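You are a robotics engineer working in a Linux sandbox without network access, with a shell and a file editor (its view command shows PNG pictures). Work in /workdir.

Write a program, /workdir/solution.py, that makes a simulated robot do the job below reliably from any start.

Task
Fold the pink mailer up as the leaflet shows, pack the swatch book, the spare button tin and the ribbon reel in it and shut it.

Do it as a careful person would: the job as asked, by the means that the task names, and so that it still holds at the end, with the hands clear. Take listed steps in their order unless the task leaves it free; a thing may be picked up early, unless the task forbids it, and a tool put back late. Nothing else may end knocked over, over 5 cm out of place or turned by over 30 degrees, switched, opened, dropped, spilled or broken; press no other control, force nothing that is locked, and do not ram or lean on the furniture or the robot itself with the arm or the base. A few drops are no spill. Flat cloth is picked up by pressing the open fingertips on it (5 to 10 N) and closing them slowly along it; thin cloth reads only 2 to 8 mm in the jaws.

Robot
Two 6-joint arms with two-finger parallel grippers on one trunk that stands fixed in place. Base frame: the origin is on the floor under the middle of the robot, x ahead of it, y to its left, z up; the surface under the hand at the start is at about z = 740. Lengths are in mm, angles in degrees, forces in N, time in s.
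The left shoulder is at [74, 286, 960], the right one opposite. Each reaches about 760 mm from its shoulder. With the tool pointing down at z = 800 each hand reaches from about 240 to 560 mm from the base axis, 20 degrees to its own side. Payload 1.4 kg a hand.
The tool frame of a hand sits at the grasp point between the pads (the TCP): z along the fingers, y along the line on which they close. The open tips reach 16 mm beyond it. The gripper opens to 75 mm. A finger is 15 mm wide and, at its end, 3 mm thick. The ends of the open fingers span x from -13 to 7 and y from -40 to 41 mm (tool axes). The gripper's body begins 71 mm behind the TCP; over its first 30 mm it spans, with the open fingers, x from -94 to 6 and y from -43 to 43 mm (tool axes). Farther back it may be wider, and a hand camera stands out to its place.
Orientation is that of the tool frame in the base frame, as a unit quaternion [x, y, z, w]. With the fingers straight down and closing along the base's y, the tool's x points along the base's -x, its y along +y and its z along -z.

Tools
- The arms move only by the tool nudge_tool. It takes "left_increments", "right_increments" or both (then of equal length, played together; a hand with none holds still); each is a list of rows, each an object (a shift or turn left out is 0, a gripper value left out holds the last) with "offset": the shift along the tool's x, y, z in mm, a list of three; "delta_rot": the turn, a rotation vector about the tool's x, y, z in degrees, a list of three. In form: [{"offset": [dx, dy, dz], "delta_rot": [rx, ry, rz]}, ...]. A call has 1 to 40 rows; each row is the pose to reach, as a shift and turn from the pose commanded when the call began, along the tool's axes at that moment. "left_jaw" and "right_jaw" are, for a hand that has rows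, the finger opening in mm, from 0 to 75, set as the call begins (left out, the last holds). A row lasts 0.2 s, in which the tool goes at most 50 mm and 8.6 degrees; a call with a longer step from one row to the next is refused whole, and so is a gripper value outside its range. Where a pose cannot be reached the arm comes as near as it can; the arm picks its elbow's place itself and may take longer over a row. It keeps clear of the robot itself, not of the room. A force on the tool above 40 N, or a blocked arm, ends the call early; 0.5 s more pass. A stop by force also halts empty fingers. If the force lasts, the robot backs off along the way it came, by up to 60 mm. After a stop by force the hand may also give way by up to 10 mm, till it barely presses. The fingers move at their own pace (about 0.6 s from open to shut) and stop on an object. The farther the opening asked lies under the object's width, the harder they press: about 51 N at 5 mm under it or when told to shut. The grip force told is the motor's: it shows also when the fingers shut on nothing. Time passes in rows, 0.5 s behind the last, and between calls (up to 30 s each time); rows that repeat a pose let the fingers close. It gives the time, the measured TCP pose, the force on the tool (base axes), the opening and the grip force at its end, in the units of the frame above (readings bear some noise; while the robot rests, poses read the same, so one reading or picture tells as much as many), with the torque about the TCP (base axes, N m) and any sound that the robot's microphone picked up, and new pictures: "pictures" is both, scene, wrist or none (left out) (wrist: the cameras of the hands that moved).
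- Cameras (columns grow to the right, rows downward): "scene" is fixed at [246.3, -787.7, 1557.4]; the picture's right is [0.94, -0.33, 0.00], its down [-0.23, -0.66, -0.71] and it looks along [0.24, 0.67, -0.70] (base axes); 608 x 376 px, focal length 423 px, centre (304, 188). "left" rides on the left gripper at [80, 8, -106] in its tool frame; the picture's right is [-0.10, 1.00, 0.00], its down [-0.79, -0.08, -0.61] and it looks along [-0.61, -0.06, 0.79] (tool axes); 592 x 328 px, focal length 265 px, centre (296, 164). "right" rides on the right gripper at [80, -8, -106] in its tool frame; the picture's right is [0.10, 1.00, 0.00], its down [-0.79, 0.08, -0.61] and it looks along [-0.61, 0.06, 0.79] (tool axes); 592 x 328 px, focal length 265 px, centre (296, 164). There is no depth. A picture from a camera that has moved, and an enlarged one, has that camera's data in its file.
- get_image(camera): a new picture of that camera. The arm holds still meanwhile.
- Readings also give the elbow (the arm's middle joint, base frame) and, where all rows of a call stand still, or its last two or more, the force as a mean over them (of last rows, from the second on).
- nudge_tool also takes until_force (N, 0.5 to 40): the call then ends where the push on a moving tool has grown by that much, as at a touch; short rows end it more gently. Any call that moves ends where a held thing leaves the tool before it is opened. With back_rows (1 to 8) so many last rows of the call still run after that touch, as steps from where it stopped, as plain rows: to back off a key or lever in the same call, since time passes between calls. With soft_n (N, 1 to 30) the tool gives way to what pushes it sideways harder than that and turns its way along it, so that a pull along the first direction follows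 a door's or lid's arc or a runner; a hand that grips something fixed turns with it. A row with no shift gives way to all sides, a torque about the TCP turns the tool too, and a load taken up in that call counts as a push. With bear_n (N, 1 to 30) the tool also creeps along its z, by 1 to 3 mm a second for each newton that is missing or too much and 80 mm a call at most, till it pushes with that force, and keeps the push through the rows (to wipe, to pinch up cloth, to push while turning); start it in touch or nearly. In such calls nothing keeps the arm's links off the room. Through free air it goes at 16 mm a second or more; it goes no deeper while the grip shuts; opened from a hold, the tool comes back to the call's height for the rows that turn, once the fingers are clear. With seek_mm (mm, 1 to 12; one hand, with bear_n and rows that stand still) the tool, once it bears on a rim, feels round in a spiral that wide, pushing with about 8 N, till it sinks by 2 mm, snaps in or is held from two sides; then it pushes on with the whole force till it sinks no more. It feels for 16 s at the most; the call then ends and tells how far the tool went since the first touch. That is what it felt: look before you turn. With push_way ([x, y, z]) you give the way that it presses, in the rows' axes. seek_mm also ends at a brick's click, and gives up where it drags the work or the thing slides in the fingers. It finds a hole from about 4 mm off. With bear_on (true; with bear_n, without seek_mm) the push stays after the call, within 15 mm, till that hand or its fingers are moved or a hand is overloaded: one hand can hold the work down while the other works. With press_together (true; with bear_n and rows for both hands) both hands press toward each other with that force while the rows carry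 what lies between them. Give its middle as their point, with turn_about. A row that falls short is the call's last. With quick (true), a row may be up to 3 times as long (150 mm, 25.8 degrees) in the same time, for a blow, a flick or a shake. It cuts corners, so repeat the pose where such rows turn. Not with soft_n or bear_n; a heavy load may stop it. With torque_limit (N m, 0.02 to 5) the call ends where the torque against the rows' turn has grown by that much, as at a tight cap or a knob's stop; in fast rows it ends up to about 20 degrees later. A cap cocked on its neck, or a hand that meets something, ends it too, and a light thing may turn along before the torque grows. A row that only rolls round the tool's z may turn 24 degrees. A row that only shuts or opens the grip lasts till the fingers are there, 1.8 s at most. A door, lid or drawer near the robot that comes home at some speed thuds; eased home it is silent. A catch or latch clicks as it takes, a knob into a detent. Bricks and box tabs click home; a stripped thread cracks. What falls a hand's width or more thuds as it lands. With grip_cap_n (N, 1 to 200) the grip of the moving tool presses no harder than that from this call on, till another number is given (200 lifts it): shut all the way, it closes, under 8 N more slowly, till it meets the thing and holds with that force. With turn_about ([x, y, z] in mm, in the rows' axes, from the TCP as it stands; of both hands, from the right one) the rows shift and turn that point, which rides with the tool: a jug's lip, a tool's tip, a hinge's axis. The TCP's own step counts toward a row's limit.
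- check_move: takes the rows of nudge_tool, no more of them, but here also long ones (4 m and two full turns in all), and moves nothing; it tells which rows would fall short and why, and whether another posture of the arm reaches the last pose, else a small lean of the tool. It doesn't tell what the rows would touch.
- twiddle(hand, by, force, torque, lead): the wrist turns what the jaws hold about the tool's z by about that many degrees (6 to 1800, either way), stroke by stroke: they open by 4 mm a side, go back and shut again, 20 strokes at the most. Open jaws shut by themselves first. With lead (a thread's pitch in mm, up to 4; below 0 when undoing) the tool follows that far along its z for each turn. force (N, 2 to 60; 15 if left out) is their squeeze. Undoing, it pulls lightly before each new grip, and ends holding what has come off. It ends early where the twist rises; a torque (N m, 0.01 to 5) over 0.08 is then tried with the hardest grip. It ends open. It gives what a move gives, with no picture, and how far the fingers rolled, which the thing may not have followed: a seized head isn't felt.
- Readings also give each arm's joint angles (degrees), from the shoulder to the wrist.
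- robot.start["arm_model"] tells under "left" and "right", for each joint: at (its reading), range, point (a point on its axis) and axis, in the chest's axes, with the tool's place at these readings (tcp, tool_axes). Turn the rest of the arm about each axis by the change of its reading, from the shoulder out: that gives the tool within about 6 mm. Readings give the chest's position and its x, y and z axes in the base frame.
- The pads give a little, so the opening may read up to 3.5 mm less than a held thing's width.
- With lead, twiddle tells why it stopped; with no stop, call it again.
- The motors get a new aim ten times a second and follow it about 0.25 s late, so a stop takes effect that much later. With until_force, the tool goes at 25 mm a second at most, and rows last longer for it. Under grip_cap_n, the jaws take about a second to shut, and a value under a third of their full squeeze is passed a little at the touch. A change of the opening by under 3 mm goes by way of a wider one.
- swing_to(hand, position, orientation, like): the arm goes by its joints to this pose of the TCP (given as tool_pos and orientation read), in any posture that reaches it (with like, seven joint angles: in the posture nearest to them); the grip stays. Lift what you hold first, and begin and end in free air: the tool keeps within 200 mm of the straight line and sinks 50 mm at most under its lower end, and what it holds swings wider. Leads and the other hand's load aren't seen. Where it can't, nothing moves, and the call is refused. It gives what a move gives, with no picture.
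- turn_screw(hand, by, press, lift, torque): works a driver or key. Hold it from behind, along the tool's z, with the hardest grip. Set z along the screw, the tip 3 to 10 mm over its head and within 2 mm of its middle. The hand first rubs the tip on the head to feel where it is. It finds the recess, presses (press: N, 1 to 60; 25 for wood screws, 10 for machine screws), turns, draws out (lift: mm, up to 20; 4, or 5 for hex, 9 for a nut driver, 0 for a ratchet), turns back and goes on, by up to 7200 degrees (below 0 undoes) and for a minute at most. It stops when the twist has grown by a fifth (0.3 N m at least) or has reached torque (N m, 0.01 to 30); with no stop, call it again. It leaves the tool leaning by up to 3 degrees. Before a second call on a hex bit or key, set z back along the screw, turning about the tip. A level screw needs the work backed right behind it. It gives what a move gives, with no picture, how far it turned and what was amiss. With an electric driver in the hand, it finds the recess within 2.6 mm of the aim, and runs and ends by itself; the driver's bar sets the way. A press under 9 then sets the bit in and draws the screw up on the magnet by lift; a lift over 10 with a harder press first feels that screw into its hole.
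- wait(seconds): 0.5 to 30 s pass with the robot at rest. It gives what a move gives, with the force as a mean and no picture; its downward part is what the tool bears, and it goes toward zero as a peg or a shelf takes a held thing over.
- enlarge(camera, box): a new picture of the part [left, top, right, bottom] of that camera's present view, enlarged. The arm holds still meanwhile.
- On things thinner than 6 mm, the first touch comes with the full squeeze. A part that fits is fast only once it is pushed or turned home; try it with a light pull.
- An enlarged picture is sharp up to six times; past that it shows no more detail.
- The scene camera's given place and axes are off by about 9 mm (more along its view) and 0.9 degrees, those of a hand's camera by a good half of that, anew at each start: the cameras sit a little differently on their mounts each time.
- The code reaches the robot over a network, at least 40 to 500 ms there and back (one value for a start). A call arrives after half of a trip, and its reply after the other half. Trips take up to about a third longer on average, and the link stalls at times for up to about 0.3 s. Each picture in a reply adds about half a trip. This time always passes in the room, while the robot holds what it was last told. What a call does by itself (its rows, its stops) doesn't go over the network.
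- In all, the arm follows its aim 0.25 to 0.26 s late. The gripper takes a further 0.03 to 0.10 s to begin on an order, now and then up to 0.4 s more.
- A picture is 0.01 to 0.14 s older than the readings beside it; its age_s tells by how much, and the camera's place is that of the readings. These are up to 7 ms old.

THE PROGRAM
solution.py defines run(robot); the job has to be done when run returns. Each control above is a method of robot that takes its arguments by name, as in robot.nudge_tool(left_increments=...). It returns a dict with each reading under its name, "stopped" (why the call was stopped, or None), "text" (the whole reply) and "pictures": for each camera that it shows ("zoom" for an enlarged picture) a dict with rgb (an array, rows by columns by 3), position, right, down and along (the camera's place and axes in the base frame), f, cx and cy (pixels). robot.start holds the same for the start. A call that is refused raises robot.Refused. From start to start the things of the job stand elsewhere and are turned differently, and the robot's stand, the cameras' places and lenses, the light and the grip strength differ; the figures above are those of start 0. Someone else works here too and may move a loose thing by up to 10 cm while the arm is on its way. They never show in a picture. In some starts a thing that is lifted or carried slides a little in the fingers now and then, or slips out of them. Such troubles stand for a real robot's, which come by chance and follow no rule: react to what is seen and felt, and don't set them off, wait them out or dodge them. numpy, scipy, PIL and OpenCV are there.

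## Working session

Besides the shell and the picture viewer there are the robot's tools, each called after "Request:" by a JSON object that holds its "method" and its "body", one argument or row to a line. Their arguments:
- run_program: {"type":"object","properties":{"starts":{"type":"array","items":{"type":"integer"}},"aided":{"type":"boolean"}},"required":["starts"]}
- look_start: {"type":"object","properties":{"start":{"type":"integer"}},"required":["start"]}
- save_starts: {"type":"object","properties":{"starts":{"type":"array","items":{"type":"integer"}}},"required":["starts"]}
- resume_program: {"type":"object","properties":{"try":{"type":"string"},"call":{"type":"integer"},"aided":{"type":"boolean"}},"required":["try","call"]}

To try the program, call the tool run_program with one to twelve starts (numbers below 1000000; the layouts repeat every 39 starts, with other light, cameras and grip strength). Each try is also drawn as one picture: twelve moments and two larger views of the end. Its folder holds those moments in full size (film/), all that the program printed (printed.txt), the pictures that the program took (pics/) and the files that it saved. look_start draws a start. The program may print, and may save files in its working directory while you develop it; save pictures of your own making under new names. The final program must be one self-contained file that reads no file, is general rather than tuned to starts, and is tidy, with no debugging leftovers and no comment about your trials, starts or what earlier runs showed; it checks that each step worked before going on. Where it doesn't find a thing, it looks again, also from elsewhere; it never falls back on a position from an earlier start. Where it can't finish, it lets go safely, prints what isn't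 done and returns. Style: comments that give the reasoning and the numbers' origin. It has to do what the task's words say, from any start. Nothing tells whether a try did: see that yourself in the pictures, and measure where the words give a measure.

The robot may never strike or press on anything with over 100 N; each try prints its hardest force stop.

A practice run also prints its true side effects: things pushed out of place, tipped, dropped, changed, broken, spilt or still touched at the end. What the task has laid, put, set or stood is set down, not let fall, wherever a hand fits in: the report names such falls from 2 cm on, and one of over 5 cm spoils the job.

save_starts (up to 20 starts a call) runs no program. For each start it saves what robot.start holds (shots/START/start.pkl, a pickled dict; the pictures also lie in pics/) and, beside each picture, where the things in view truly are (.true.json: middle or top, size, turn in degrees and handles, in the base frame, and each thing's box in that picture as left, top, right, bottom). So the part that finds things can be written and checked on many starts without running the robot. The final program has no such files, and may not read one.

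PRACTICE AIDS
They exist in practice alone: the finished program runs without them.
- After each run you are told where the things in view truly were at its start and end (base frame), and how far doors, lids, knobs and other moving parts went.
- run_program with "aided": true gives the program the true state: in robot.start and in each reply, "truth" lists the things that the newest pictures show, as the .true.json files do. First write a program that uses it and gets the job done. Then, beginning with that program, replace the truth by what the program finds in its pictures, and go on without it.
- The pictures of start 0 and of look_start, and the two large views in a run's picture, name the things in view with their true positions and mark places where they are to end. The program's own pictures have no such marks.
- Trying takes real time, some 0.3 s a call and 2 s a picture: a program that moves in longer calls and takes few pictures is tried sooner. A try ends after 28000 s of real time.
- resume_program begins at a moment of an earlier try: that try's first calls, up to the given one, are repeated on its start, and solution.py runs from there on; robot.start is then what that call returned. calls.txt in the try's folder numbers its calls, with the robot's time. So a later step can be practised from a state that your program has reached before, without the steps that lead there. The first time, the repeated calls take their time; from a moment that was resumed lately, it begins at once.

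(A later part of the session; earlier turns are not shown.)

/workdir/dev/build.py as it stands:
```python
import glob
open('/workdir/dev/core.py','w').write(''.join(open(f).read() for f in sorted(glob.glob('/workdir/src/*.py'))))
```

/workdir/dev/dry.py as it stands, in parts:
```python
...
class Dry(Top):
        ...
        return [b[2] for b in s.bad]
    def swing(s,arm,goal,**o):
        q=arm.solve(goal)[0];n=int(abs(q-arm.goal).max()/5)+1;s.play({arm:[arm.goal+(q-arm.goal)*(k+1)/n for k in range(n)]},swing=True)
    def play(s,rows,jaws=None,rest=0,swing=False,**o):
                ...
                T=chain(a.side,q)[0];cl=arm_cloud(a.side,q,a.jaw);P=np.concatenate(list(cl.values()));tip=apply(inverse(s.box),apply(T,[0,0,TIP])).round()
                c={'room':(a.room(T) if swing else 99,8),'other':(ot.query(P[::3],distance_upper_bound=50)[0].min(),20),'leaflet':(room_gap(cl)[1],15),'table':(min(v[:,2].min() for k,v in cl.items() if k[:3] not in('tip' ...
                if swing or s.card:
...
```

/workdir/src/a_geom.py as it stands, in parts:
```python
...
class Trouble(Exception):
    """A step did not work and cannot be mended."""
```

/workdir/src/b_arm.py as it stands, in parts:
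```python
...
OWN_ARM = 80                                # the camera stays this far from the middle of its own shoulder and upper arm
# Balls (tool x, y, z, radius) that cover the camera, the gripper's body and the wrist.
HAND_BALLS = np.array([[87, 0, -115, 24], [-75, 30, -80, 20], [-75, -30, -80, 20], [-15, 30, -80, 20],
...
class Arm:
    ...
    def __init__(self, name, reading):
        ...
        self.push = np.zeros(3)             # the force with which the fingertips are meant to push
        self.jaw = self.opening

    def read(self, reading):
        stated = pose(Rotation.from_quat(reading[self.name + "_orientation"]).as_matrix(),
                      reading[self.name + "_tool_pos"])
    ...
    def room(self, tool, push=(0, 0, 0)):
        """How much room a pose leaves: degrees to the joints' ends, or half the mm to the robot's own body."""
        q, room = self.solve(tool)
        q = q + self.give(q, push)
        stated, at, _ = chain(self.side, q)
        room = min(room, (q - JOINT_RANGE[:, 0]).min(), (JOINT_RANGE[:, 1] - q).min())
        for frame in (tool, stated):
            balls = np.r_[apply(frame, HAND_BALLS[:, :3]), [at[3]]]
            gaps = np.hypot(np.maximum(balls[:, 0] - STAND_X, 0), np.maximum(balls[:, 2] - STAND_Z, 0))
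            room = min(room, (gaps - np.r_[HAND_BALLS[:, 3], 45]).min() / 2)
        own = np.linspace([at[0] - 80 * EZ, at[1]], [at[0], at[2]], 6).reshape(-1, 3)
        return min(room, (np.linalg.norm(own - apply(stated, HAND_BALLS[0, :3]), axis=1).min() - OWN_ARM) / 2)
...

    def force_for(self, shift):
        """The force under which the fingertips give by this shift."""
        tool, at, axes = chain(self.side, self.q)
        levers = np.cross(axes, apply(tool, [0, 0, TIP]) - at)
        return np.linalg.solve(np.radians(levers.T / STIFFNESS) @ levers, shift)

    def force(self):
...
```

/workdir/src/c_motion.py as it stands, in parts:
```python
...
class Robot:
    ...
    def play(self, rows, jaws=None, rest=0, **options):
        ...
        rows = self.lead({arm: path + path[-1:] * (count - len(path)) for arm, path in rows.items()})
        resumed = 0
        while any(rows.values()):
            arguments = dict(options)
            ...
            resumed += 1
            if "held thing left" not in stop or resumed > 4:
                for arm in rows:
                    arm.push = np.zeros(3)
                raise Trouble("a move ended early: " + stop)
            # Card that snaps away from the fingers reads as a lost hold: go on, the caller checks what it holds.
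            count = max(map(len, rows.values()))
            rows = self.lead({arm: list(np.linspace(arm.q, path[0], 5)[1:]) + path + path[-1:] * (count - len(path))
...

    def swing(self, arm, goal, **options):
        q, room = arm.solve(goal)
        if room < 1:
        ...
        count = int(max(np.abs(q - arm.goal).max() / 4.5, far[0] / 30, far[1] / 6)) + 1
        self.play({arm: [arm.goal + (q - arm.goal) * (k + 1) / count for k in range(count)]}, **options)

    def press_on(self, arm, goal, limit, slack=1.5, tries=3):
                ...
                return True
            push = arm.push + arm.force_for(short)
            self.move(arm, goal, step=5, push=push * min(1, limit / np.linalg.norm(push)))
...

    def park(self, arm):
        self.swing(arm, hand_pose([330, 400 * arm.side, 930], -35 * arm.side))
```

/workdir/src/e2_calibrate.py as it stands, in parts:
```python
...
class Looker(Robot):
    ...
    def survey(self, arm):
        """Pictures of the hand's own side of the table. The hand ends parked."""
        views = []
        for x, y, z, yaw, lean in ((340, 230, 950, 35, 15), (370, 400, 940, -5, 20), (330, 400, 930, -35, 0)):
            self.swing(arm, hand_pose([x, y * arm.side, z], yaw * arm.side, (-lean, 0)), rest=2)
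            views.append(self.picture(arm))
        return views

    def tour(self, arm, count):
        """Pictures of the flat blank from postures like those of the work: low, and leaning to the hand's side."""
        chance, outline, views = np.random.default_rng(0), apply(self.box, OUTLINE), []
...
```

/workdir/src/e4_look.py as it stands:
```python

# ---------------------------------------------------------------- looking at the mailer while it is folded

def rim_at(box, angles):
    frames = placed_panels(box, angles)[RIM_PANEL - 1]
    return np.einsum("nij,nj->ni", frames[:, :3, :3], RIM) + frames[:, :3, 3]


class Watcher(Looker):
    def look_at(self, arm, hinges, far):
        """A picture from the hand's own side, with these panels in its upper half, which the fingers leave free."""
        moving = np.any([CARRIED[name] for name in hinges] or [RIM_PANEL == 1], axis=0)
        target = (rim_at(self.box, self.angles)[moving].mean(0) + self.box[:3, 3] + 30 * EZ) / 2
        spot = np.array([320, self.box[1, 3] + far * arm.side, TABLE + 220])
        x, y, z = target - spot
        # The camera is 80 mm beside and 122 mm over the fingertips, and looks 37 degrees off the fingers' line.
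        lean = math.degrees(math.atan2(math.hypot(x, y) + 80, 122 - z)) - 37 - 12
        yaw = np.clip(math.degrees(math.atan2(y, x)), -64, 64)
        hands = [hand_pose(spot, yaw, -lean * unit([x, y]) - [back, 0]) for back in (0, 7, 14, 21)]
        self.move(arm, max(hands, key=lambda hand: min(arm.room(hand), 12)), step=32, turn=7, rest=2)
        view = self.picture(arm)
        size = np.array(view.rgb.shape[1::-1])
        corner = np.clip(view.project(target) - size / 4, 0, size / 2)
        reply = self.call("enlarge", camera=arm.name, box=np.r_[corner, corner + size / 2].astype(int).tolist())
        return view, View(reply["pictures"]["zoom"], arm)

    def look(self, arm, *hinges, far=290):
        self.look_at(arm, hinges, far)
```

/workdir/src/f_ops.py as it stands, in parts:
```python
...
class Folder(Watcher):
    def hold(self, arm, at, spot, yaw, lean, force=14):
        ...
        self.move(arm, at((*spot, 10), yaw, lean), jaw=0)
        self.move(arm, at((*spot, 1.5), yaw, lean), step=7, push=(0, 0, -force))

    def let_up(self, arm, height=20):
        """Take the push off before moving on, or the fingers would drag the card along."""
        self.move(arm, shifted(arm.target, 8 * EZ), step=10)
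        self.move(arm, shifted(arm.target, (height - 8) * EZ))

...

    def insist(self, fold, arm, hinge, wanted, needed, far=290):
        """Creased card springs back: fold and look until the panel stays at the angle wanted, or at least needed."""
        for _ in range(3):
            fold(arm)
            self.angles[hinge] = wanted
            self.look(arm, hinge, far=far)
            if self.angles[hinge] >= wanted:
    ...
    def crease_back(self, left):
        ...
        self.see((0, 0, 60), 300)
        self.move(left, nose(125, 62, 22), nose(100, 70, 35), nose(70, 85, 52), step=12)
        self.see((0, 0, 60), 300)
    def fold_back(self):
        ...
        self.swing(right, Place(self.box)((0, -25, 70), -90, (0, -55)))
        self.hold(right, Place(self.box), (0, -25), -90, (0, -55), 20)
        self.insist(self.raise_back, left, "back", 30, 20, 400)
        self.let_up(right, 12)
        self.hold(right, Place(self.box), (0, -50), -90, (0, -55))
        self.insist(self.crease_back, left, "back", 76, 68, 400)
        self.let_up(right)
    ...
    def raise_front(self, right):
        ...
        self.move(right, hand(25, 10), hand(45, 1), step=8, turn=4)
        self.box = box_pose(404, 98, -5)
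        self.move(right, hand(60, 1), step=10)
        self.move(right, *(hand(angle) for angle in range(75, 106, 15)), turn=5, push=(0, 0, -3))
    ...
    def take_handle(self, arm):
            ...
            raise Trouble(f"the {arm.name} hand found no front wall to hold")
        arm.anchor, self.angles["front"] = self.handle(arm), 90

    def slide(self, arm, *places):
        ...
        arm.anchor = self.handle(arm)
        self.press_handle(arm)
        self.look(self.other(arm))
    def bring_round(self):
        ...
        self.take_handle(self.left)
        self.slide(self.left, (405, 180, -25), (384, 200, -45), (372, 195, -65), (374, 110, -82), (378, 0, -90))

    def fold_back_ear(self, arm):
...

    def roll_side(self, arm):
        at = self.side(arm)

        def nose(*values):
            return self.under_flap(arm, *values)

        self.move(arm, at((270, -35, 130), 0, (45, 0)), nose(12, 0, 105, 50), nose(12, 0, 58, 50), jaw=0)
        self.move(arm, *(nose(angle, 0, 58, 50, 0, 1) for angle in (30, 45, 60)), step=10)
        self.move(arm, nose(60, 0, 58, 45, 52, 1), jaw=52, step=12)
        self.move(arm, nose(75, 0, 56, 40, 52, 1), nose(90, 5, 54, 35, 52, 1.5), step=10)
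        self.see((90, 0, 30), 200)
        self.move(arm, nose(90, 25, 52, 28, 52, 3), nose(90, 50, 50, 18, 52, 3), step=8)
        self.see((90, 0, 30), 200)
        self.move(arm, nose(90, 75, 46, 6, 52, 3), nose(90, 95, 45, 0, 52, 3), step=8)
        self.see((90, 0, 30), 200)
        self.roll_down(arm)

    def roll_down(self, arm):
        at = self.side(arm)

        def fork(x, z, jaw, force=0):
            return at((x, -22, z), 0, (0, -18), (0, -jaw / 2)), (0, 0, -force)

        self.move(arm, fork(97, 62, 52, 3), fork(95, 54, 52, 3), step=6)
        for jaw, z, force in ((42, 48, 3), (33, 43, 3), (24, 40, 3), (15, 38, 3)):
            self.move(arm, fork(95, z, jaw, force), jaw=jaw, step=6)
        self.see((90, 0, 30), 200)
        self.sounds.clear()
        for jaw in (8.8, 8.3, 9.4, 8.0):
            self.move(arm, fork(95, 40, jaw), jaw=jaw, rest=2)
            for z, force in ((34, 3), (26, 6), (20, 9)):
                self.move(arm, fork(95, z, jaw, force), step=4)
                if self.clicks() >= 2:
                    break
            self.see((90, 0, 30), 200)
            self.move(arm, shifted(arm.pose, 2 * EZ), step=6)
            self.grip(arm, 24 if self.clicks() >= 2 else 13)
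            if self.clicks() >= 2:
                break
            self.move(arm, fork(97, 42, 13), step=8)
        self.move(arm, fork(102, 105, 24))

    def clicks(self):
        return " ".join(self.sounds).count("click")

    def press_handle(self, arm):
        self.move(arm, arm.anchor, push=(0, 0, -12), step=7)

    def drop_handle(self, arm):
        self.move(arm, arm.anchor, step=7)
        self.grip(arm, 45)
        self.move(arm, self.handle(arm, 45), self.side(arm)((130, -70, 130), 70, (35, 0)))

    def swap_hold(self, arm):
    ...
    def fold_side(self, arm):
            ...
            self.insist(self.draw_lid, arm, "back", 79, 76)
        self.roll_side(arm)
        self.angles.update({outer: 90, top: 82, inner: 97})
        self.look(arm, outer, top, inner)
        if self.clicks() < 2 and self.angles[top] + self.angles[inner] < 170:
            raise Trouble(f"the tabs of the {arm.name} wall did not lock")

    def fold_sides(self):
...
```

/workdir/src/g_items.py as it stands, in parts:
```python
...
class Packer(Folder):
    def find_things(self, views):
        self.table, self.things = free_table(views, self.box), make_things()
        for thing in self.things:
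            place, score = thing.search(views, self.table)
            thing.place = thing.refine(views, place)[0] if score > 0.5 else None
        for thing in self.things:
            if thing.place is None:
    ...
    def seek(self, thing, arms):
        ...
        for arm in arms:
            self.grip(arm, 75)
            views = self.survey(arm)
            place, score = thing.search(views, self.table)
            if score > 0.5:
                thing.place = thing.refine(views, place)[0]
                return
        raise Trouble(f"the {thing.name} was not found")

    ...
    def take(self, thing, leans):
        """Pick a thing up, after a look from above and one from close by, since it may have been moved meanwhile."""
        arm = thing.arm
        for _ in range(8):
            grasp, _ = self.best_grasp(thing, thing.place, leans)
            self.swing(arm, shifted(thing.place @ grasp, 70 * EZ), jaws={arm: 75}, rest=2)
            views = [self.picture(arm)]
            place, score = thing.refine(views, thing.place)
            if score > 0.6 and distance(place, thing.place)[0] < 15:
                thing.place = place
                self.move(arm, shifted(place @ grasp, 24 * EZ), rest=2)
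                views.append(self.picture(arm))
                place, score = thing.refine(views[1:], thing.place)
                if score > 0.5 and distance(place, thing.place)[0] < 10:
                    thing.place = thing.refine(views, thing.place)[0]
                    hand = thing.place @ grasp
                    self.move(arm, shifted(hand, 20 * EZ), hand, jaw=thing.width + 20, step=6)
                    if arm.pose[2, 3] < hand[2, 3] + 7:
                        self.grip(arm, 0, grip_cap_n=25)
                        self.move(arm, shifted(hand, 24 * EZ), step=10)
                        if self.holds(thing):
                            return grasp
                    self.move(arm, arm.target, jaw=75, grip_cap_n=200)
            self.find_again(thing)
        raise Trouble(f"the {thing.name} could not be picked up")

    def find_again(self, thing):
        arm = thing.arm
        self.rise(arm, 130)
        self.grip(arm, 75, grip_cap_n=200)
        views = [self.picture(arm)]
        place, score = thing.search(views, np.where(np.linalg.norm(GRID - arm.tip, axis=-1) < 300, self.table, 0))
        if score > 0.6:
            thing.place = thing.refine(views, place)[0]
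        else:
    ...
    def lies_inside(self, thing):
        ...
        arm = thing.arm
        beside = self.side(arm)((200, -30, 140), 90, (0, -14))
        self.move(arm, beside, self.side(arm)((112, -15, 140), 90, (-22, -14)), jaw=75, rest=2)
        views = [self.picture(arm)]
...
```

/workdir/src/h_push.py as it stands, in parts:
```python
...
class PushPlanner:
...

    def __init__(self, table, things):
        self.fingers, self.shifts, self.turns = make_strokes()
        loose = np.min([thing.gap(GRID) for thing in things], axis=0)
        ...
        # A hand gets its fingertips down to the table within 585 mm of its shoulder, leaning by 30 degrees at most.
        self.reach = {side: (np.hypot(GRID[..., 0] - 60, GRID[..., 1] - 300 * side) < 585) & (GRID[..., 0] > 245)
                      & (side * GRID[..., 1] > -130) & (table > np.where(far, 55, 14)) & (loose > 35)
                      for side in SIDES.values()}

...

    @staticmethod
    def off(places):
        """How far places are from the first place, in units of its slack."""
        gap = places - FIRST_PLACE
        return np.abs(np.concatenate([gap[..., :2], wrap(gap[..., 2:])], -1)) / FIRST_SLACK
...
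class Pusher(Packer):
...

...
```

```bash
cd /workdir; cp -r src bak/src_0400; cat dev/ed.py; cat > /tmp/e1.py <<'EOF'
import sys; sys.path.insert(0,'/workdir/dev')
from ed import edit
edit('src/a_geom.py','''    """A step did not work and cannot be mended."""
''','''    """A step did not work."""


class Stopped(Trouble):
    """The robot ended a move because the hand met something."""
''')
edit('src/b_arm.py','''# Balls (tool x''','''WALL = 540                                  # until the table's ends have been seen, the hands stay this near its middle
# Balls (tool x''',
'''        self.jaw = self.opening
''','''        self.jaw = self.opening
        self.wall = WALL                    # how far to its own side the furniture begins
        self.anchor, self.weight = None, 0  # the pose in which it holds the mailer down, and the force
''',
'''or half the mm to the robot's own body."""''','''or half the mm to the robot and the furniture."""''',
'''        stated, at, _ = chain(self.side, q)
''','''        stated, at, axes = chain(self.side, q)
''',
'''        for frame in (tool, stated):
            balls = np.r_[apply(frame, HAND_BALLS[:, :3]), [at[3]]]
            gaps = np.hypot(np.maximum(balls[:, 0] - STAND_X, 0), np.maximum(balls[:, 2] - STAND_Z, 0))
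            room = min(room, (gaps - np.r_[HAND_BALLS[:, 3], 45]).min() / 2)
''','''        # Two more balls cover the wrist's motors, one of which stands out by 90 mm.
        motors, radii = [at[3], at[4] + 60 * self.side * axes[4]], np.r_[HAND_BALLS[:, 3], 45, 42]
        for frame in (tool, stated):
            x, y, z = np.r_[apply(frame, HAND_BALLS[:, :3]), motors].T
            gaps = np.minimum(np.hypot(np.maximum(x - STAND_X, 0), np.maximum(z - STAND_Z, 0)), self.wall - self.side * y)
            room = min(room, (gaps - radii).min() / 2)
''',
'''    def force_for(self, shift):
        """The force under which the fingertips give by this shift."""
        tool, at, axes = chain(self.side, self.q)
        levers = np.cross(axes, apply(tool, [0, 0, TIP]) - at)
        return np.linalg.solve(np.radians(levers.T / STIFFNESS) @ levers, shift)
''','''    def softness(self, q):
        """The matrix that turns a force on the fingertips into the mm by which they give."""
        tool, at, axes = chain(self.side, q)
        levers = np.cross(axes, apply(tool, [0, 0, TIP]) - at)
        return np.radians(levers.T / STIFFNESS) @ levers
''')
edit('src/c_motion.py','''arm.force_for(short)''','''np.linalg.solve(arm.softness(arm.q), short)''',
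'''        resumed = 0
''','''        moving, resumed = list(rows), 0
''',
'''            if "held thing left" not in stop or resumed > 4:
                for arm in rows:
                    arm.push = np.zeros(3)
                raise Trouble("a move ended early: " + stop)
            # Card that snaps away from the fingers reads as a lost hold: go on, the caller checks what it holds.
''','''            # Card that snaps away from the fingers reads as a lost hold, and it may jolt the hand that stands still.
            # Neither is a reason to give up the move: the caller checks what came of it.
            harmless = "held thing left" in stop or any(f"({arm.name} hand)" in stop for arm in rows if arm not in moving)
            if not harmless or resumed > 4:
                for arm in rows:
                    arm.push = np.zeros(3)
                raise Stopped("a move ended early: " + stop)
''',
'''    def park(self, arm):
''','''    def back_off(self, arm):
        """After a stop: let go of any card, and draw the fingers out along their own line."""
        if 1 < arm.opening < 15:
            self.grip(arm, arm.opening + 15)
        goals = [arm.target @ pose(origin=(0, 0, -far)) for far in (70, 45, 20)]
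        self.move(arm, next((goal for goal in goals if arm.room(goal) > 2), goals[-1]))

    def park(self, arm):
''')
edit('src/e2_calibrate.py','''        """Pictures of the hand's own side of the table. The hand ends parked."""
        views = []
        for x, y, z, yaw, lean in ((340, 230, 950, 35, 15), (370, 400, 940, -5, 20), (330, 400, 930, -35, 0)):
            self.swing(arm, hand_pose([x, y * arm.side, z], yaw * arm.side, (-lean, 0)), rest=2)
            views.append(self.picture(arm))
        return views
''','''        """Pictures that together cover the hand's own side of the table. The hand ends parked."""
        for x, y, z, yaw, lean in ((370, 370, 960, -60, (0, 8)), (370, 220, 960, -70, (0, 0)), (340, 230, 950, 35, (-15, 0)),
                                   (370, 400, 940, -5, (-20, 0)), (290, 440, 940, 0, (0, 0)), (330, 400, 930, -35, (0, 0))):
            hand = hand_pose([x, y * arm.side, z], yaw * arm.side, (lean[0], lean[1] * arm.side))
            self.swing(arm, hand, jaws={arm: 75}, rest=2)
            yield self.picture(arm)
''')
open('src/e4_look.py','w').write('''

# ---------------------------------------------------------------- looking at the mailer while it is folded

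def rim_at(box, angles):
    frames = placed_panels(box, angles)[RIM_PANEL - 1]
    return np.einsum("nij,nj->ni", frames[:, :3, :3], RIM) + frames[:, :3, 3]


class Watcher(Looker):
    def lookout(self, arm, target, far):
        """A pose on the hand's own side of the mailer from which the camera sees this point."""
        spot = np.array([320, arm.side * min(arm.side * self.box[1, 3] + far, arm.wall - 190), TABLE + 230])
        x, y, z = target - spot
        # The fingers hide much of what lies more than 33 degrees off their line; the picture begins at 6 degrees.
        lean = math.degrees(math.atan2(math.hypot(x, y), -z)) - 18
        yaw = np.clip(math.degrees(math.atan2(y, x)), -64, 64)
        hands = [hand_pose(spot, yaw, -lean * unit([x, y]) - [back, 0]) for back in (0, 7, 14, 21)]
        return max(hands, key=lambda hand: min(arm.room(hand), 12))

    def look_at(self, arm, hinges, far):
        """A picture of the mailer and an enlarged one of these panels."""
        moving = np.any([CARRIED[name] for name in hinges] or [RIM_PANEL == 1], axis=0)
        target = (rim_at(self.box, self.angles)[moving].mean(0) + self.box[:3, 3] + 30 * EZ) / 2
        self.move(arm, self.lookout(arm, target, far), step=32, turn=7, jaw=75, rest=2)
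        view = self.picture(arm)
        size = np.array(view.rgb.shape[1::-1])
        corner = np.clip(view.project(target) - size / 4, 0, size / 2)
        reply = self.call("enlarge", camera=arm.name, box=np.r_[corner, corner + size / 2].astype(int).tolist())
        return view, View(reply["pictures"]["zoom"], arm)

    def look(self, arm, *hinges, far=220):
        self.look_at(arm, hinges, far)
''')
edit('src/f_ops.py','''        self.move(arm, at((*spot, 1.5), yaw, lean), step=7, push=(0, 0, -force))
''','''        arm.anchor, arm.weight = at((*spot, 1.5), yaw, lean), force
        self.press(arm)

    def press(self, arm):
        self.move(arm, arm.anchor, push=(0, 0, -arm.weight), step=7)
''',
'''        self.move(arm, shifted(arm.target, 8 * EZ), step=10)
''','''        arm.anchor = None
        self.move(arm, shifted(arm.target, 8 * EZ), step=10)
''',
'''    def insist(self, fold, arm, hinge, wanted, needed, far=290):''','''    def attempt(self, fold, arm):
        """A fold may catch on the card. Then the hand backs off, and the other one takes its hold up again."""
        try:
            fold(arm)
        except Stopped:
            self.back_off(arm)
            if self.other(arm).anchor is not None:
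                self.press(self.other(arm))

    def insist(self, fold, arm, hinge, wanted, needed, far=220):''',
'''            fold(arm)
            self.angles[hinge] = wanted
''','''            self.attempt(fold, arm)
            self.angles[hinge] = wanted
''',
'''-90, (0, -55), 20)
        self.insist(self.raise_back, left, "back", 30, 20, 400)''','''-90, (0, -55), 15)
        self.insist(self.raise_back, left, "back", 30, 20, 380)''',
'''"back", 76, 68, 400)''','''"back", 76, 68, 380)''',
'''        self.box = box_pose(404, 98, -5)
''','''        self.box = box_pose(*self.first + [-5, -16, 3])
''',
'''        arm.anchor, self.angles["front"] = self.handle(arm), 90
''','''        arm.anchor, arm.weight, self.angles["front"] = self.handle(arm), 12, 90
''',
'''        self.slide(self.left, (405, 180, -25), (384, 200, -45), (372, 195, -65), (374, 110, -82), (378, 0, -90))
''','''        y = self.first[1]
        self.slide(self.left, (405, y + 66, -25), (384, y + 86, -45), (372, y + 81, -65), (374, y, -82), (378, 0, -90))
''',
'''    def press_handle(self, arm):
        self.move(arm, arm.anchor, push=(0, 0, -12), step=7)

''','',
'''        self.move(arm, arm.anchor, step=7)
        self.grip(arm, 45)
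''','''        self.move(arm, arm.anchor, step=7)
        arm.anchor = None
        self.grip(arm, 45)
''')
s=open('src/f_ops.py').read().replace('press_handle','press')
a=s.index('    def roll_side(self');b=s.index('    def clicks(self')
s=s[:a]+'''    def roll_side(self, arm):
        at = self.side(arm)

        def nose(*values):
            return self.under_flap(arm, *values)

        self.move(arm, at((270, -35, 130), 0, (45, 0)), nose(12, 0, 105, 50), nose(12, 0, 58, 50), jaw=0)
        self.move(arm, *(nose(angle, 0, 58, 50, 0, 1) for angle in (30, 45, 60)), step=10)
        self.move(arm, nose(60, 0, 58, 45, 68, 1), jaw=68, step=12)
        self.move(arm, nose(75, 0, 56, 40, 68, 1), nose(90, 5, 54, 35, 68, 1.5), step=10)
        self.move(arm, nose(90, 25, 52, 28, 68, 3), nose(90, 50, 50, 18, 68, 3), step=8)
        self.move(arm, nose(90, 75, 46, 6, 68, 3), nose(90, 95, 45, 0, 68, 3), step=8)
        self.see((90, 0, 30), 200)
        self.move(arm, self.fork(arm, 113, 62, 68, 3), step=6)
        if at.tip(arm)[2] < 69:
            self.roll_down(arm)
        self.grip(arm, max(24, arm.opening))
        self.move(arm, self.fork(arm, 102, 105, arm.jaw))
        if self.clicks() < 2:
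            self.press_strip(arm)

    def fork(self, arm, x, z, jaw, force=0):
        """The open fingers astride a side wall, the outer one at x."""
        return self.side(arm)((x, -22, z), 0, (0, -18), (0, -jaw / 2)), (0, 0, -force)

    def roll_down(self, arm):
        for jaw, x, z, force in ((54, 99, 57, 3), (42, 95, 48, 3), (33, 95, 43, 3), (24, 95, 41, 2), (15, 95, 40, 0)):
            self.move(arm, self.fork(arm, x, z, jaw, force), jaw=jaw, step=6)
        self.see((90, 0, 30), 200)
        for jaw in (8.8, 9.5, 9.2, 9.8):
            self.move(arm, self.fork(arm, 95, 42, jaw), jaw=jaw, rest=3)
            if arm.opening < 10.5 and self.clicks() < 2:
                self.move(arm, self.fork(arm, 95, 29, jaw), step=3, rest=1)
            self.see((90, 0, 30), 200)
            slid = self.side(arm).tip(arm)[2] < 34
            self.move(arm, arm.pose, step=6)
            if slid or self.clicks() >= 2:
                break
            self.grip(arm, arm.opening + 3.5)

    def press_strip(self, arm):
        at = self.side(arm)
        self.move(arm, at((88, -5, 100), 90, (-3, -18)), jaw=0)
        self.move(arm, at((88, -5, 82), 90, (-3, -18)), step=10)
        self.move(arm, at((88, -5, 73), 90, (-3, -18)), step=4, push=(0, 0, -16), rest=1)
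        self.see((90, 0, 30), 200)
        self.let_up(arm, 35)

'''+s[b:]
open('src/f_ops.py','w').write(s)
edit('src/f_ops.py','''        self.roll_side(arm)
        self.angles.update({outer: 90, top: 82, inner: 97})
        self.look(arm, outer, top, inner)
        if self.clicks() < 2 and self.angles[top] + self.angles[inner] < 170:
            raise Trouble(f"the tabs of the {arm.name} wall did not lock")
''','''        self.sounds.clear()
        for _ in range(4):
            self.attempt(self.roll_side, arm)
            if self.clicks() >= 2:
                self.angles.update({outer: 90, top: 81, inner: 99})
                self.look(arm)
                return
        raise Trouble(f"the tabs of the {arm.name} wall did not lock")
''')
edit('src/g_items.py','''        self.table, self.things = free_table(views, self.box), make_things()
''','''        self.table, self.things = free_table(views, self.box), make_things()
        # A cabinet stands 20 mm beyond the table's left end, a chair 150 mm beyond the right one.
        for arm, gap in ((self.left, 15), (self.right, 130)):
            arm.wall = gap + np.median(np.where(self.table > 0, arm.side * GRID[..., 1], 0).max(1)[55:95])
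''',
'''            self.grip(arm, 75)
            views = self.survey(arm)
            place, score = thing.search(views, self.table)
            if score > 0.5:
                thing.place = thing.refine(views, place)[0]
                return
''','''            views = []
            for view in self.survey(arm):
                views.append(view)
                place, score = thing.search(views, self.table)
                if score > 0.55:
                    thing.place = thing.refine(views, place)[0]
                    return
''',
'''            grasp, _ = self.best_grasp(thing, thing.place, leans)
            self.swing(arm, shifted(thing.place @ grasp, 70 * EZ), jaws={arm: 75}, rest=2)
            views = [self.picture(arm)]
            place, score = thing.refine(views, thing.place)
            if score > 0.6 and distance(place, thing.place)[0] < 15:
                thing.place = place
                self.move(arm, shifted(place @ grasp, 24 * EZ), rest=2)
                views.append(self.picture(arm))
                place, score = thing.refine(views[1:], thing.place)
                if score > 0.5 and distance(place, thing.place)[0] < 10:
                    thing.place = thing.refine(views, thing.place)[0]
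                    hand = thing.place @ grasp
                    self.move(arm, shifted(hand, 20 * EZ), hand, jaw=thing.width + 20, step=6)
                    if arm.pose[2, 3] < hand[2, 3] + 7:
                        self.grip(arm, 0, grip_cap_n=25)
                        self.move(arm, shifted(hand, 24 * EZ), step=10)
                        if self.holds(thing):
                            return grasp
                    self.move(arm, arm.target, jaw=75, grip_cap_n=200)
            self.find_again(thing)
        raise Trouble(f"the {thing.name} could not be picked up")
''','''            grasp, _ = self.best_grasp(thing, thing.place, leans)
            try:
                if self.close_in(thing, grasp) and self.lift(thing, grasp):
                    return grasp
            except Stopped:
                self.back_off(thing.arm)
            self.find_again(thing)
        raise Trouble(f"the {thing.name} could not be picked up")

    def close_in(self, thing, grasp):
        """Bring the open fingers over a thing, and tell whether it was still there at both looks on the way."""
        arm, views = thing.arm, []
        for approach, height, least, slack in ((self.swing, 70, 0.6, 15), (self.move, 24, 0.5, 10)):
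            approach(arm, shifted(thing.place @ grasp, height * EZ), jaw=75, rest=2)
            views.append(self.picture(arm))
            place, score = thing.refine(views[-1:], thing.place)
            if score < least or distance(place, thing.place)[0] > slack:
                return False
            thing.place = thing.refine(views, thing.place)[0]
        return True

    def lift(self, thing, grasp):
        arm, hand = thing.arm, thing.place @ grasp
        self.move(arm, shifted(hand, 20 * EZ), hand, jaw=thing.width + 20, step=6)
        if arm.pose[2, 3] > hand[2, 3] + 7:         # a finger stands on it
            return False
        self.grip(arm, 0, grip_cap_n=25)
        self.move(arm, shifted(hand, 24 * EZ), step=10)
        return self.holds(thing)
''',
'''may have been moved meanwhile."""
        arm = thing.arm
''','''may have been moved meanwhile."""
''',
'''        self.rise(arm, 130)
        self.grip(arm, 75, grip_cap_n=200)
''','''        self.rise(arm, 20)
        self.grip(arm, 75, grip_cap_n=200)
        self.rise(arm, 130)
''',
'''        beside = self.side(arm)((200, -30, 140), 90, (0, -14))
        self.move(arm, beside, self.side(arm)((112, -15, 140), 90, (-22, -14)), jaw=75, rest=2)''',
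'''        beside = self.side(arm)((200, -30, 140), 90, (8, -14))
        self.move(arm, beside, self.side(arm)((62, -12, 125), 90, (8, -12)), jaw=75, rest=2)''')
edit('src/c_motion.py','''    def swing(self, arm, goal, **options):
''','''    def swing(self, arm, goal, jaw=None, rest=0):
        """Go to a pose by the shortest way of the joints."""
''','''for k in range(count)]}, **options)''','''for k in range(count)]},
                  None if jaw is None else {arm: jaw}, rest)''')
edit('src/e2_calibrate.py','jaws={arm: 75}','jaw=75')
edit('src/h_push.py','''    def __init__(self, table, things):
''','''    def __init__(self, table, things, goal, arms):
        self.goal = goal
''',
'''        self.reach = {side: (np.hypot(GRID[..., 0] - 60, GRID[..., 1] - 300 * side) < 585) & (GRID[..., 0] > 245)
                      & (side * GRID[..., 1] > -130) & (table > np.where(far, 55, 14)) & (loose > 35)
                      for side in SIDES.values()}''','''        x, y = GRID[..., 0], GRID[..., 1]
        self.reach = {arm.side: (np.hypot(x - 60, y - 300 * arm.side) < 585) & (x > 245) & (arm.side * y > -130)
                      & (arm.side * y < arm.wall - 90) & (table > np.where(far, 55, 14)) & (loose > 35) for arm in arms}''',
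'''    @staticmethod
    def off(places):''','''    def off(self, places):''','''places - FIRST_PLACE''','''places - self.goal''',
'''        bearing, inward = math.degrees(math.atan2(y, x)), -unit([x, y])
''','''        bearing, inward, ways = math.degrees(math.atan2(y, x)), -unit([x, y]), unit(np.diff(path, axis=0))
''',
'''            hands = [hand_pose(point, *choice) for point in (path[0], path[len(path) // 2], path[-1])]
            room = min(arm.room(shifted(hand, up * EZ)) for hand in hands for up in (0, 45))
            return min(room, 12) - np.linalg.norm(choice[1]) / 8 - abs(choice[0] - bearing) / 100

        style = max(((bearing + turn, lean * inward) for turn in (-90, -45, 0, 45, 90) for lean in (-10, 0, 12, 22, 32)),
                    key=merit)
        hands = [hand_pose(point, *style) for point in path]
        ways = unit(np.diff(path, axis=0))
        self.swing(arm, shifted(hands[0], 45 * EZ), jaws={arm: 0})''','''            hands = [hand_pose(point, *choice) for point in (path[0], path[-1])]
            room = min(arm.room(shifted(hand, up * EZ)) for hand in hands for up in (0, 45))
            # Where friction bends the soft wrist so that the fingertips dig in, they stick like a pushed stick.
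            sinking = [arm.softness(arm.solve(hand)[0])[2] for hand in hands]
            digging = max(give @ way / give[2] for give, way in zip(sinking, ways[[0, -1]]))
            return (min(room, 12) - np.linalg.norm(choice[1]) / 8 - abs(choice[0] - bearing) / 100
                    - 12 * max(digging - 0.3, 0))

        style = max(((bearing + turn, lean * inward + ahead * ways.mean(0)[:2]) for turn in (-90, -45, 0, 45, 90)
                     for lean in (-10, 0, 12, 22, 32) for ahead in (0, 15)), key=merit)
        hands = [hand_pose(point, *style) for point in path]
        self.swing(arm, shifted(hands[0], 45 * EZ), jaw=0)''',
'''hand_pose([330, 300 * arm.side, 940], -55 * arm.side), jaws={arm: 75}, rest=2)''','''hand_pose([330, 290 * arm.side, 970], -60 * arm.side, (-8, 24 * arm.side)), jaw=75, rest=2)''',
'''        planner = PushPlanner(self.table, self.things)
''','''        self.first = np.minimum(FIRST_PLACE, [np.inf, self.left.wall - 490, np.inf])
        planner = PushPlanner(self.table, self.things, self.first, self.arms.values())
''',
'''            self.stroke(arm, path)
''','''            try:
                self.stroke(arm, path)
            except Stopped:
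                self.back_off(arm)
''')
edit('dev/exp.py','far=290','far=220')
edit('dev/dry.py','far=290','far=220','''def swing(s,arm,goal,**o):
''','''def swing(s,arm,goal,jaw=None,**o):
        if jaw is not None: arm.jaw=arm.opening=jaw
''',"'leaflet':(room_gap(cl)[1],15),","'leaflet':(room_gap(cl)[1],15),'wall':(a.wall-(P[:,1]*a.side).max(),25),")
EOF
python3 /tmp/e1.py && python3 dev/build.py; cd dev; cat > t2.py <<'EOF'
from dry import *
import sys
D=Dry(box_pose(*map(float,sys.argv[1:4])));D.left.wall=float(sys.argv[4]);D.right.wall=555
D.first=np.minimum(FIRST_PLACE, [np.inf, D.left.wall - 490, np.inf])
for a in D.arms.values():
    g=D.survey(a);D.picture=lambda a:None;list(g);del D.picture;D.watch(a)
D.fold_back();D.fold_front();D.bring_round()
if len(sys.argv)>5:
    D.fold_sides()
    D.press_strip(D.left);D.park(D.left);D.press_strip(D.right);D.park(D.right)
    D.things=make_things();D.table=np.full(GRID.shape[:2],99.)
    for t,p in zip(D.things,[(320,D.left.wall-78,135),(310,-440,0),(312,-360,0)]):
        t.place=lying(*p);t.arm=D.left if p[1]>0 else D.right
    def take(t,l):
        g,m=D.best_grasp(t,t.place,l);print(t.name,m);D.swing(t.arm,shifted(t.place@g,70*EZ));D.move(t.arm,shifted(t.place@g,24*EZ),jaw=t.width)
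    D.take=take;D.holds=lambda t:True;D.card=True
    D.pack_all()
    for t in D.things[:2]:
        a=t.arm;D.move(a,D.side(a)((190,-40,120),0,(0,-16)))
        try: D.lies_inside(t)
        except StopIteration: pass
        D.move(a,D.side(a)((190,-40,135),0,(0,-16)));D.park(a)
    D.card=False
    D.fold_flaps();D.shut()
EOF
python3 t2.py 409 50 -8 540 1
```

```text
def edit(p,*pairs):
    p='/workdir/'+p;s=open(p).read()
    for a,b in zip(pairs[::2],pairs[1::2]):
        assert a in s,a
        s=s.replace(a,b,1)
    open(p,'w').write(s)
insist:1085 l tip-1/lid 7@[-11. 106.  91.]
swatch book 8.194541991877323
take:15 l room 5@[-462.  -58.   74.] wall 10@[-462.  -58.   74.]
take:15 l room 5@[-462.  -58.   28.] q[-28.  25. 121.  40. 109. 108.] wall 10@[-462.  -58.   51.]
pack:1678 l wall 24@[-448.  -56.   28.]
pack:1678 l wristlink/tuck 12@[-30.   3.   6.]
ribbon reel 19.700000000000003
spare button tin 22.900000000000002
slide:1235 r room 8@[ 48. -56.  51.] q[  23.   32.  106.   53.   59. -110.]
press:1058 r room 8@[ 48. -56.  50.] q[  23.   32.  106.   53.   59. -110.]
drop_handle:1364 r room 8@[ 48. -56.  50.] q[  23.   32.  106.   53.   59. -110.]
drop_handle:1367 r room 7@[130. -70. 130.] q[  10.   35.   82.   81.   60. -105.]
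```

```bash
cd /workdir; python3 - <<'EOF'
import sys; sys.path.insert(0,'/workdir/dev')
from ed import edit
edit('src/f_ops.py','nose(100, 70, 35), nose(70, 85, 52), step=12)','nose(100, 70, 35), nose(70, 85, 52), nose(45, 130, 52), step=12)')
EOF
python3 dev/build.py; cd dev; cat > t3.py <<'EOF'
from dry import *
def fake(arm):
    return View(dict(rgb=np.zeros((328,592,3)),f=265,cx=296,cy=164,right=EX,down=EY,along=EZ,position=EZ),arm)
def render(v,box,ang,tag):
    Y,X=np.mgrid[0:328:2,0:592:2];P=apply(v.camera,np.stack([(X-296)/265,(Y-164)/265,X*0+1.],-1));e=v.camera[:3,3]
    d=card_depth(placed_panels(box,ang),e,P);hit=d<np.inf
    im=np.zeros(X.shape+(3,),'u1')+np.array([200,170,120],'u1');d[~hit]=0
    g=np.hypot(*np.gradient(d));im[hit]=(250,160,190);im[hit]=im[hit]*np.clip(1.15-g[hit,None]/14,.2,1)
    im[v.open[::2,::2]<.5]//=4
    return cv2.putText(im,tag,(3,13),0,.45,(0,0,0))
D=Dry(box_pose(409,114,-8));D.left.wall=640;D.right.wall=555;D.first=FIRST_PLACE
ims=[]
def pic(a):
    ims.append(render(fake(a),D.box,D.angles,f'{len(ims)} {a.name}'));raise StopIteration
D.picture=lambda a:fake(a)
cov=sum(v.sample(v.open,GRID)*(unit(v.camera[:3,3]-GRID)[...,2]>.6) for v in D.survey(D.right))
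cov=np.repeat((np.clip(cov,0,3)*80).astype('u1')[:164,:296][::-1,::-1,None],3,2).copy()
for x in(200,400,600):
    for y in(0,-200,-400,-600): cv2.circle(cov,(int(295-(y+660)/4),int(163-(x-100)/4)),2,(255,0,0))
ims.append(cov)
D.picture=pic
for a in D.arms.values():
    D.watch(a)
    try: pic(a)
    except StopIteration: pass
D.fold_back();D.fold_front();D.bring_round();D.fold_sides()
D.things=make_things()
t=D.things[1];t.arm=a=D.right;D.move(a,D.side(a)((190,-40,120),0,(0,-16)))
try: D.lies_inside(t)
except StopIteration: pass
D.move(a,D.side(a)((190,-40,135),0,(0,-16)));D.park(a)
D.fold_flaps();D.shut()
sheet(ims,6)
EOF
python3 t3.py
```

```text
insist:1085 l room -3@[-135.  320.  229.] q[ -47.   14.   92.   91.   49. -118.] wall 22@[-135.  320.  229.]
crease_back:1140 l room 1@[-116.  312.  222.] q[ -44.   16.   92.   87.   46. -107.]
insist:1085 l room -7@[-135.  320.  229.] q[ -51.   15.   95.   92.   43. -125.] wall 9@[-135.  320.  229.]
raise_front:1175 l room 5@[-122.  302.  233.] q[ -47.    9.  100.   83.   42. -109.]
slide:1235 r room 8@[ 48. -56.  51.] q[  23.   32.  106.   53.   59. -110.]
press:1058 r room 8@[ 48. -56.  50.] q[  23.   32.  106.   53.   59. -110.]
drop_handle:1364 r room 8@[ 48. -56.  50.] q[  23.   32.  106.   53.   59. -110.]
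drop_handle:1367 r room 7@[130. -70. 130.] q[  10.   35.   82.   81.   60. -105.]
```

View /workdir/dev/a.png

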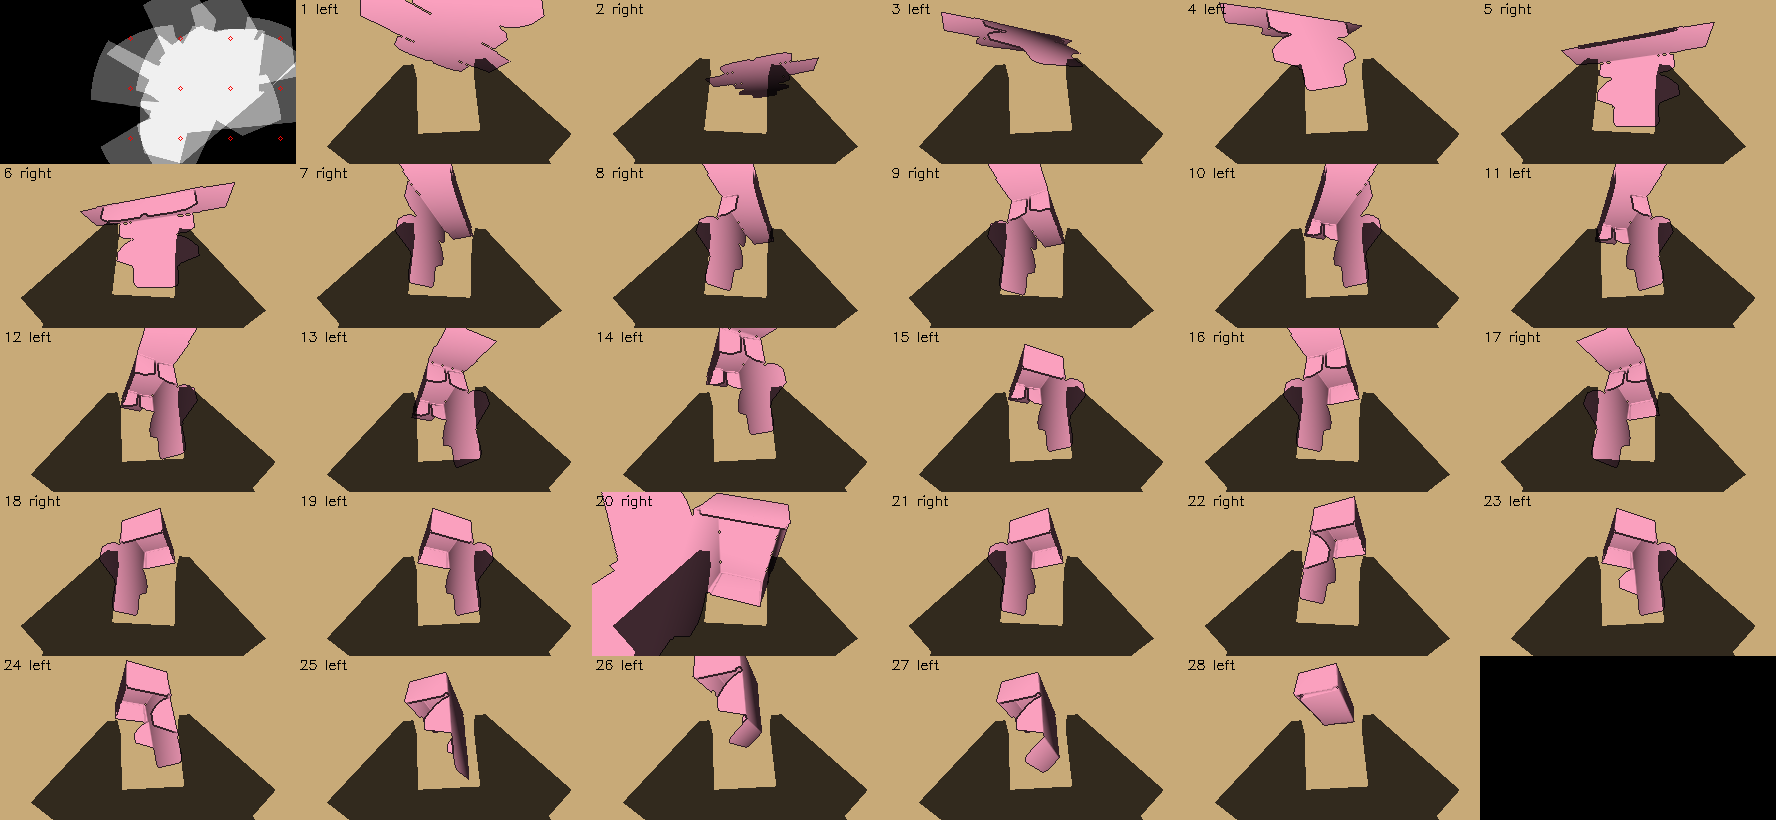

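```bash
cd /workdir; python3 - <<'EOF'
import sys; sys.path.insert(0,'/workdir/dev')
from ed import edit
edit('src/f_ops.py','30, 20, 380)','30, 20, 300)','76, 68, 380)','76, 68, 300)')
edit('src/e4_look.py','''        yaw = np.clip(math.degrees(math.atan2(y, x)), -64, 64)
        hands = [hand_pose(spot, yaw, -lean * unit([x, y]) - [back, 0]) for back in (0, 7, 14, 21)]
''','''        hands = [hand_pose(spot, np.clip(math.degrees(math.atan2(y, x)), -most, most), -lean * unit([x, y]) - [back, 0])
                 for most in (64, 48) for back in (0, 7, 14, 21)]
''')
EOF
python3 dev/build.py; cd dev; python3 t2.py 409 114 -8 690; echo; python3 t2.py 420 137 -4 690; echo;python3 t2.py 398 91 -12 690; echo; python3 t2.py 409 123 -8 590; echo; python3 t2.py 409 73 -8 540; echo; python3 t2.py 409 27 -12 540
```

```text
insist:1085 l room 8@[-121.  292.  229.] q[ -52.    7.  105.   80.   37. -106.]


scoop:1107 l wall -3@[-21. 276.  36.] room 4@[-21. 276.  36.] q[-31.  52.  83.  55.  50. -27.]
scoop:1109 l wall 14@[-21. 260.  36.]
raise_back:1126 l wall 20@[-22. 257.  48.]
crease_back:1140 l room 7@[  0. 260. 185.] q[-32.  25.  95.  50.  35. -35.] wall 13@[  0. 260. 185.]
insist:1085 l wall 21@[-127.  262.  229.]

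scoop:1107 l wall 3@[-21. 276.  36.] room 6@[-21. 276.  36.] q[-25.  46.  94.  45.  49. -19.]
scoop:1109 l wall 21@[-21. 260.  36.]
crease_back:1140 l wall 22@[  0. 260. 185.]
```

```bash
cd /workdir; sed -i 's/self.left.wall - 490/self.left.wall - 512/' src/h_push.py; sed -i 's/wall - 490/wall - 512/' dev/t2.py; python3 dev/build.py; cd dev; python3 t2.py 409 3 -8 540; echo; python3 t2.py 420 5 -4 540; echo;python3 t2.py 398 5 -12 540; echo; python3 t2.py 409 53 -4 540; echo;  python3 t2.py 420 103 -12 590; cat > t3.py <<'EOF'
from exp import *
import time
from truebox import true_box
from layouts import items
for r,s in ((67,18),(67,13),(67,25),(67,16),(67,9),(67,2)):
    B=load(r,'start',s)[1]
    for arm, gap in ((B.left, 15), (B.right, 130)): arm.wall = gap + np.median(np.where(B.table > 0, arm.side * GRID[..., 1], 0).max(1)[55:95])
    first=np.minimum(FIRST_PLACE, [np.inf, B.left.wall - 512, np.inf]);P=PushPlanner(B.table,B.things,first,B.arms.values())
    p=place_of(B.box);n=0;out=[]
    while P.off(p).max()>1:
        side,path,p=P.first_stroke(p);n+=1;a=B.left if side>0 else B.right
        got=[]
        B.swing=lambda arm,h,**k:got.append(h);B.move=B.rise=lambda *a,**k:0
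        t=time.time();B.stroke(a,path);h=got[0];C=a.softness(a.solve(h)[0]);w=unit(path[1]-path[0])
        out.append(f"{a.name[0]} lean{np.degrees(np.arccos(-h[2,2])):.0f} dig{C[2]@w/C[2,2]:.1f} room{a.room(h):.0f}")
    print(s,B.left.wall,B.right.wall,first,n,out,round(time.time()-t,1))
EOF
python3 t3.py
```

```text
raise_back:1126 l other 17@[ -24. -119.  193.]


scoop:1107 l wall 23@[-21. 276.  36.]

scoop:1107 l wall 24@[-21. 276.  36.]
insist:1085 l wall 16@[-160.  270.  229.]
18 543.0 754.0 [409.  31.  -8.] 2 ['r lean3 dig0.1 room38', 'l lean22 dig-0.6 room12'] 0.2
13 591.0 706.0 [409.  79.  -8.] 3 ['l lean0 dig-0.4 room34', 'r lean0 dig0.3 room33', 'r lean0 dig0.2 room24'] 0.2
25 587.0 710.0 [409.  75.  -8.] 5 ['r lean0 dig-0.4 room32', 'l lean10 dig-0.4 room27', 'r lean12 dig-0.6 room19', 'l lean0 dig0.4 room26', 'r lean0 dig-0.2 room35'] 0.2
16 639.0 662.0 [409. 114.  -8.] 1 ['l lean22 dig-0.0 room33'] 0.2
9 635.0 662.0 [409. 114.  -8.] 3 ['r lean12 dig1.2 room34', 'r lean32 dig1.1 room29', 'l lean12 dig-0.4 room13'] 0.2
2 691.0 606.0 [409. 114.  -8.] 3 ['r lean0 dig0.2 room39', 'l lean12 dig-0.2 room22', 'l lean0 dig-0.4 room29'] 0.2
```

```bash
cd /workdir
python3 dev/build.py; cat solution.py
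```

```text
import sys,time
sys.path.insert(0,'/workdir/dev')
from exp import *
def go(B):
    B.work()
run=main(go,None)
```

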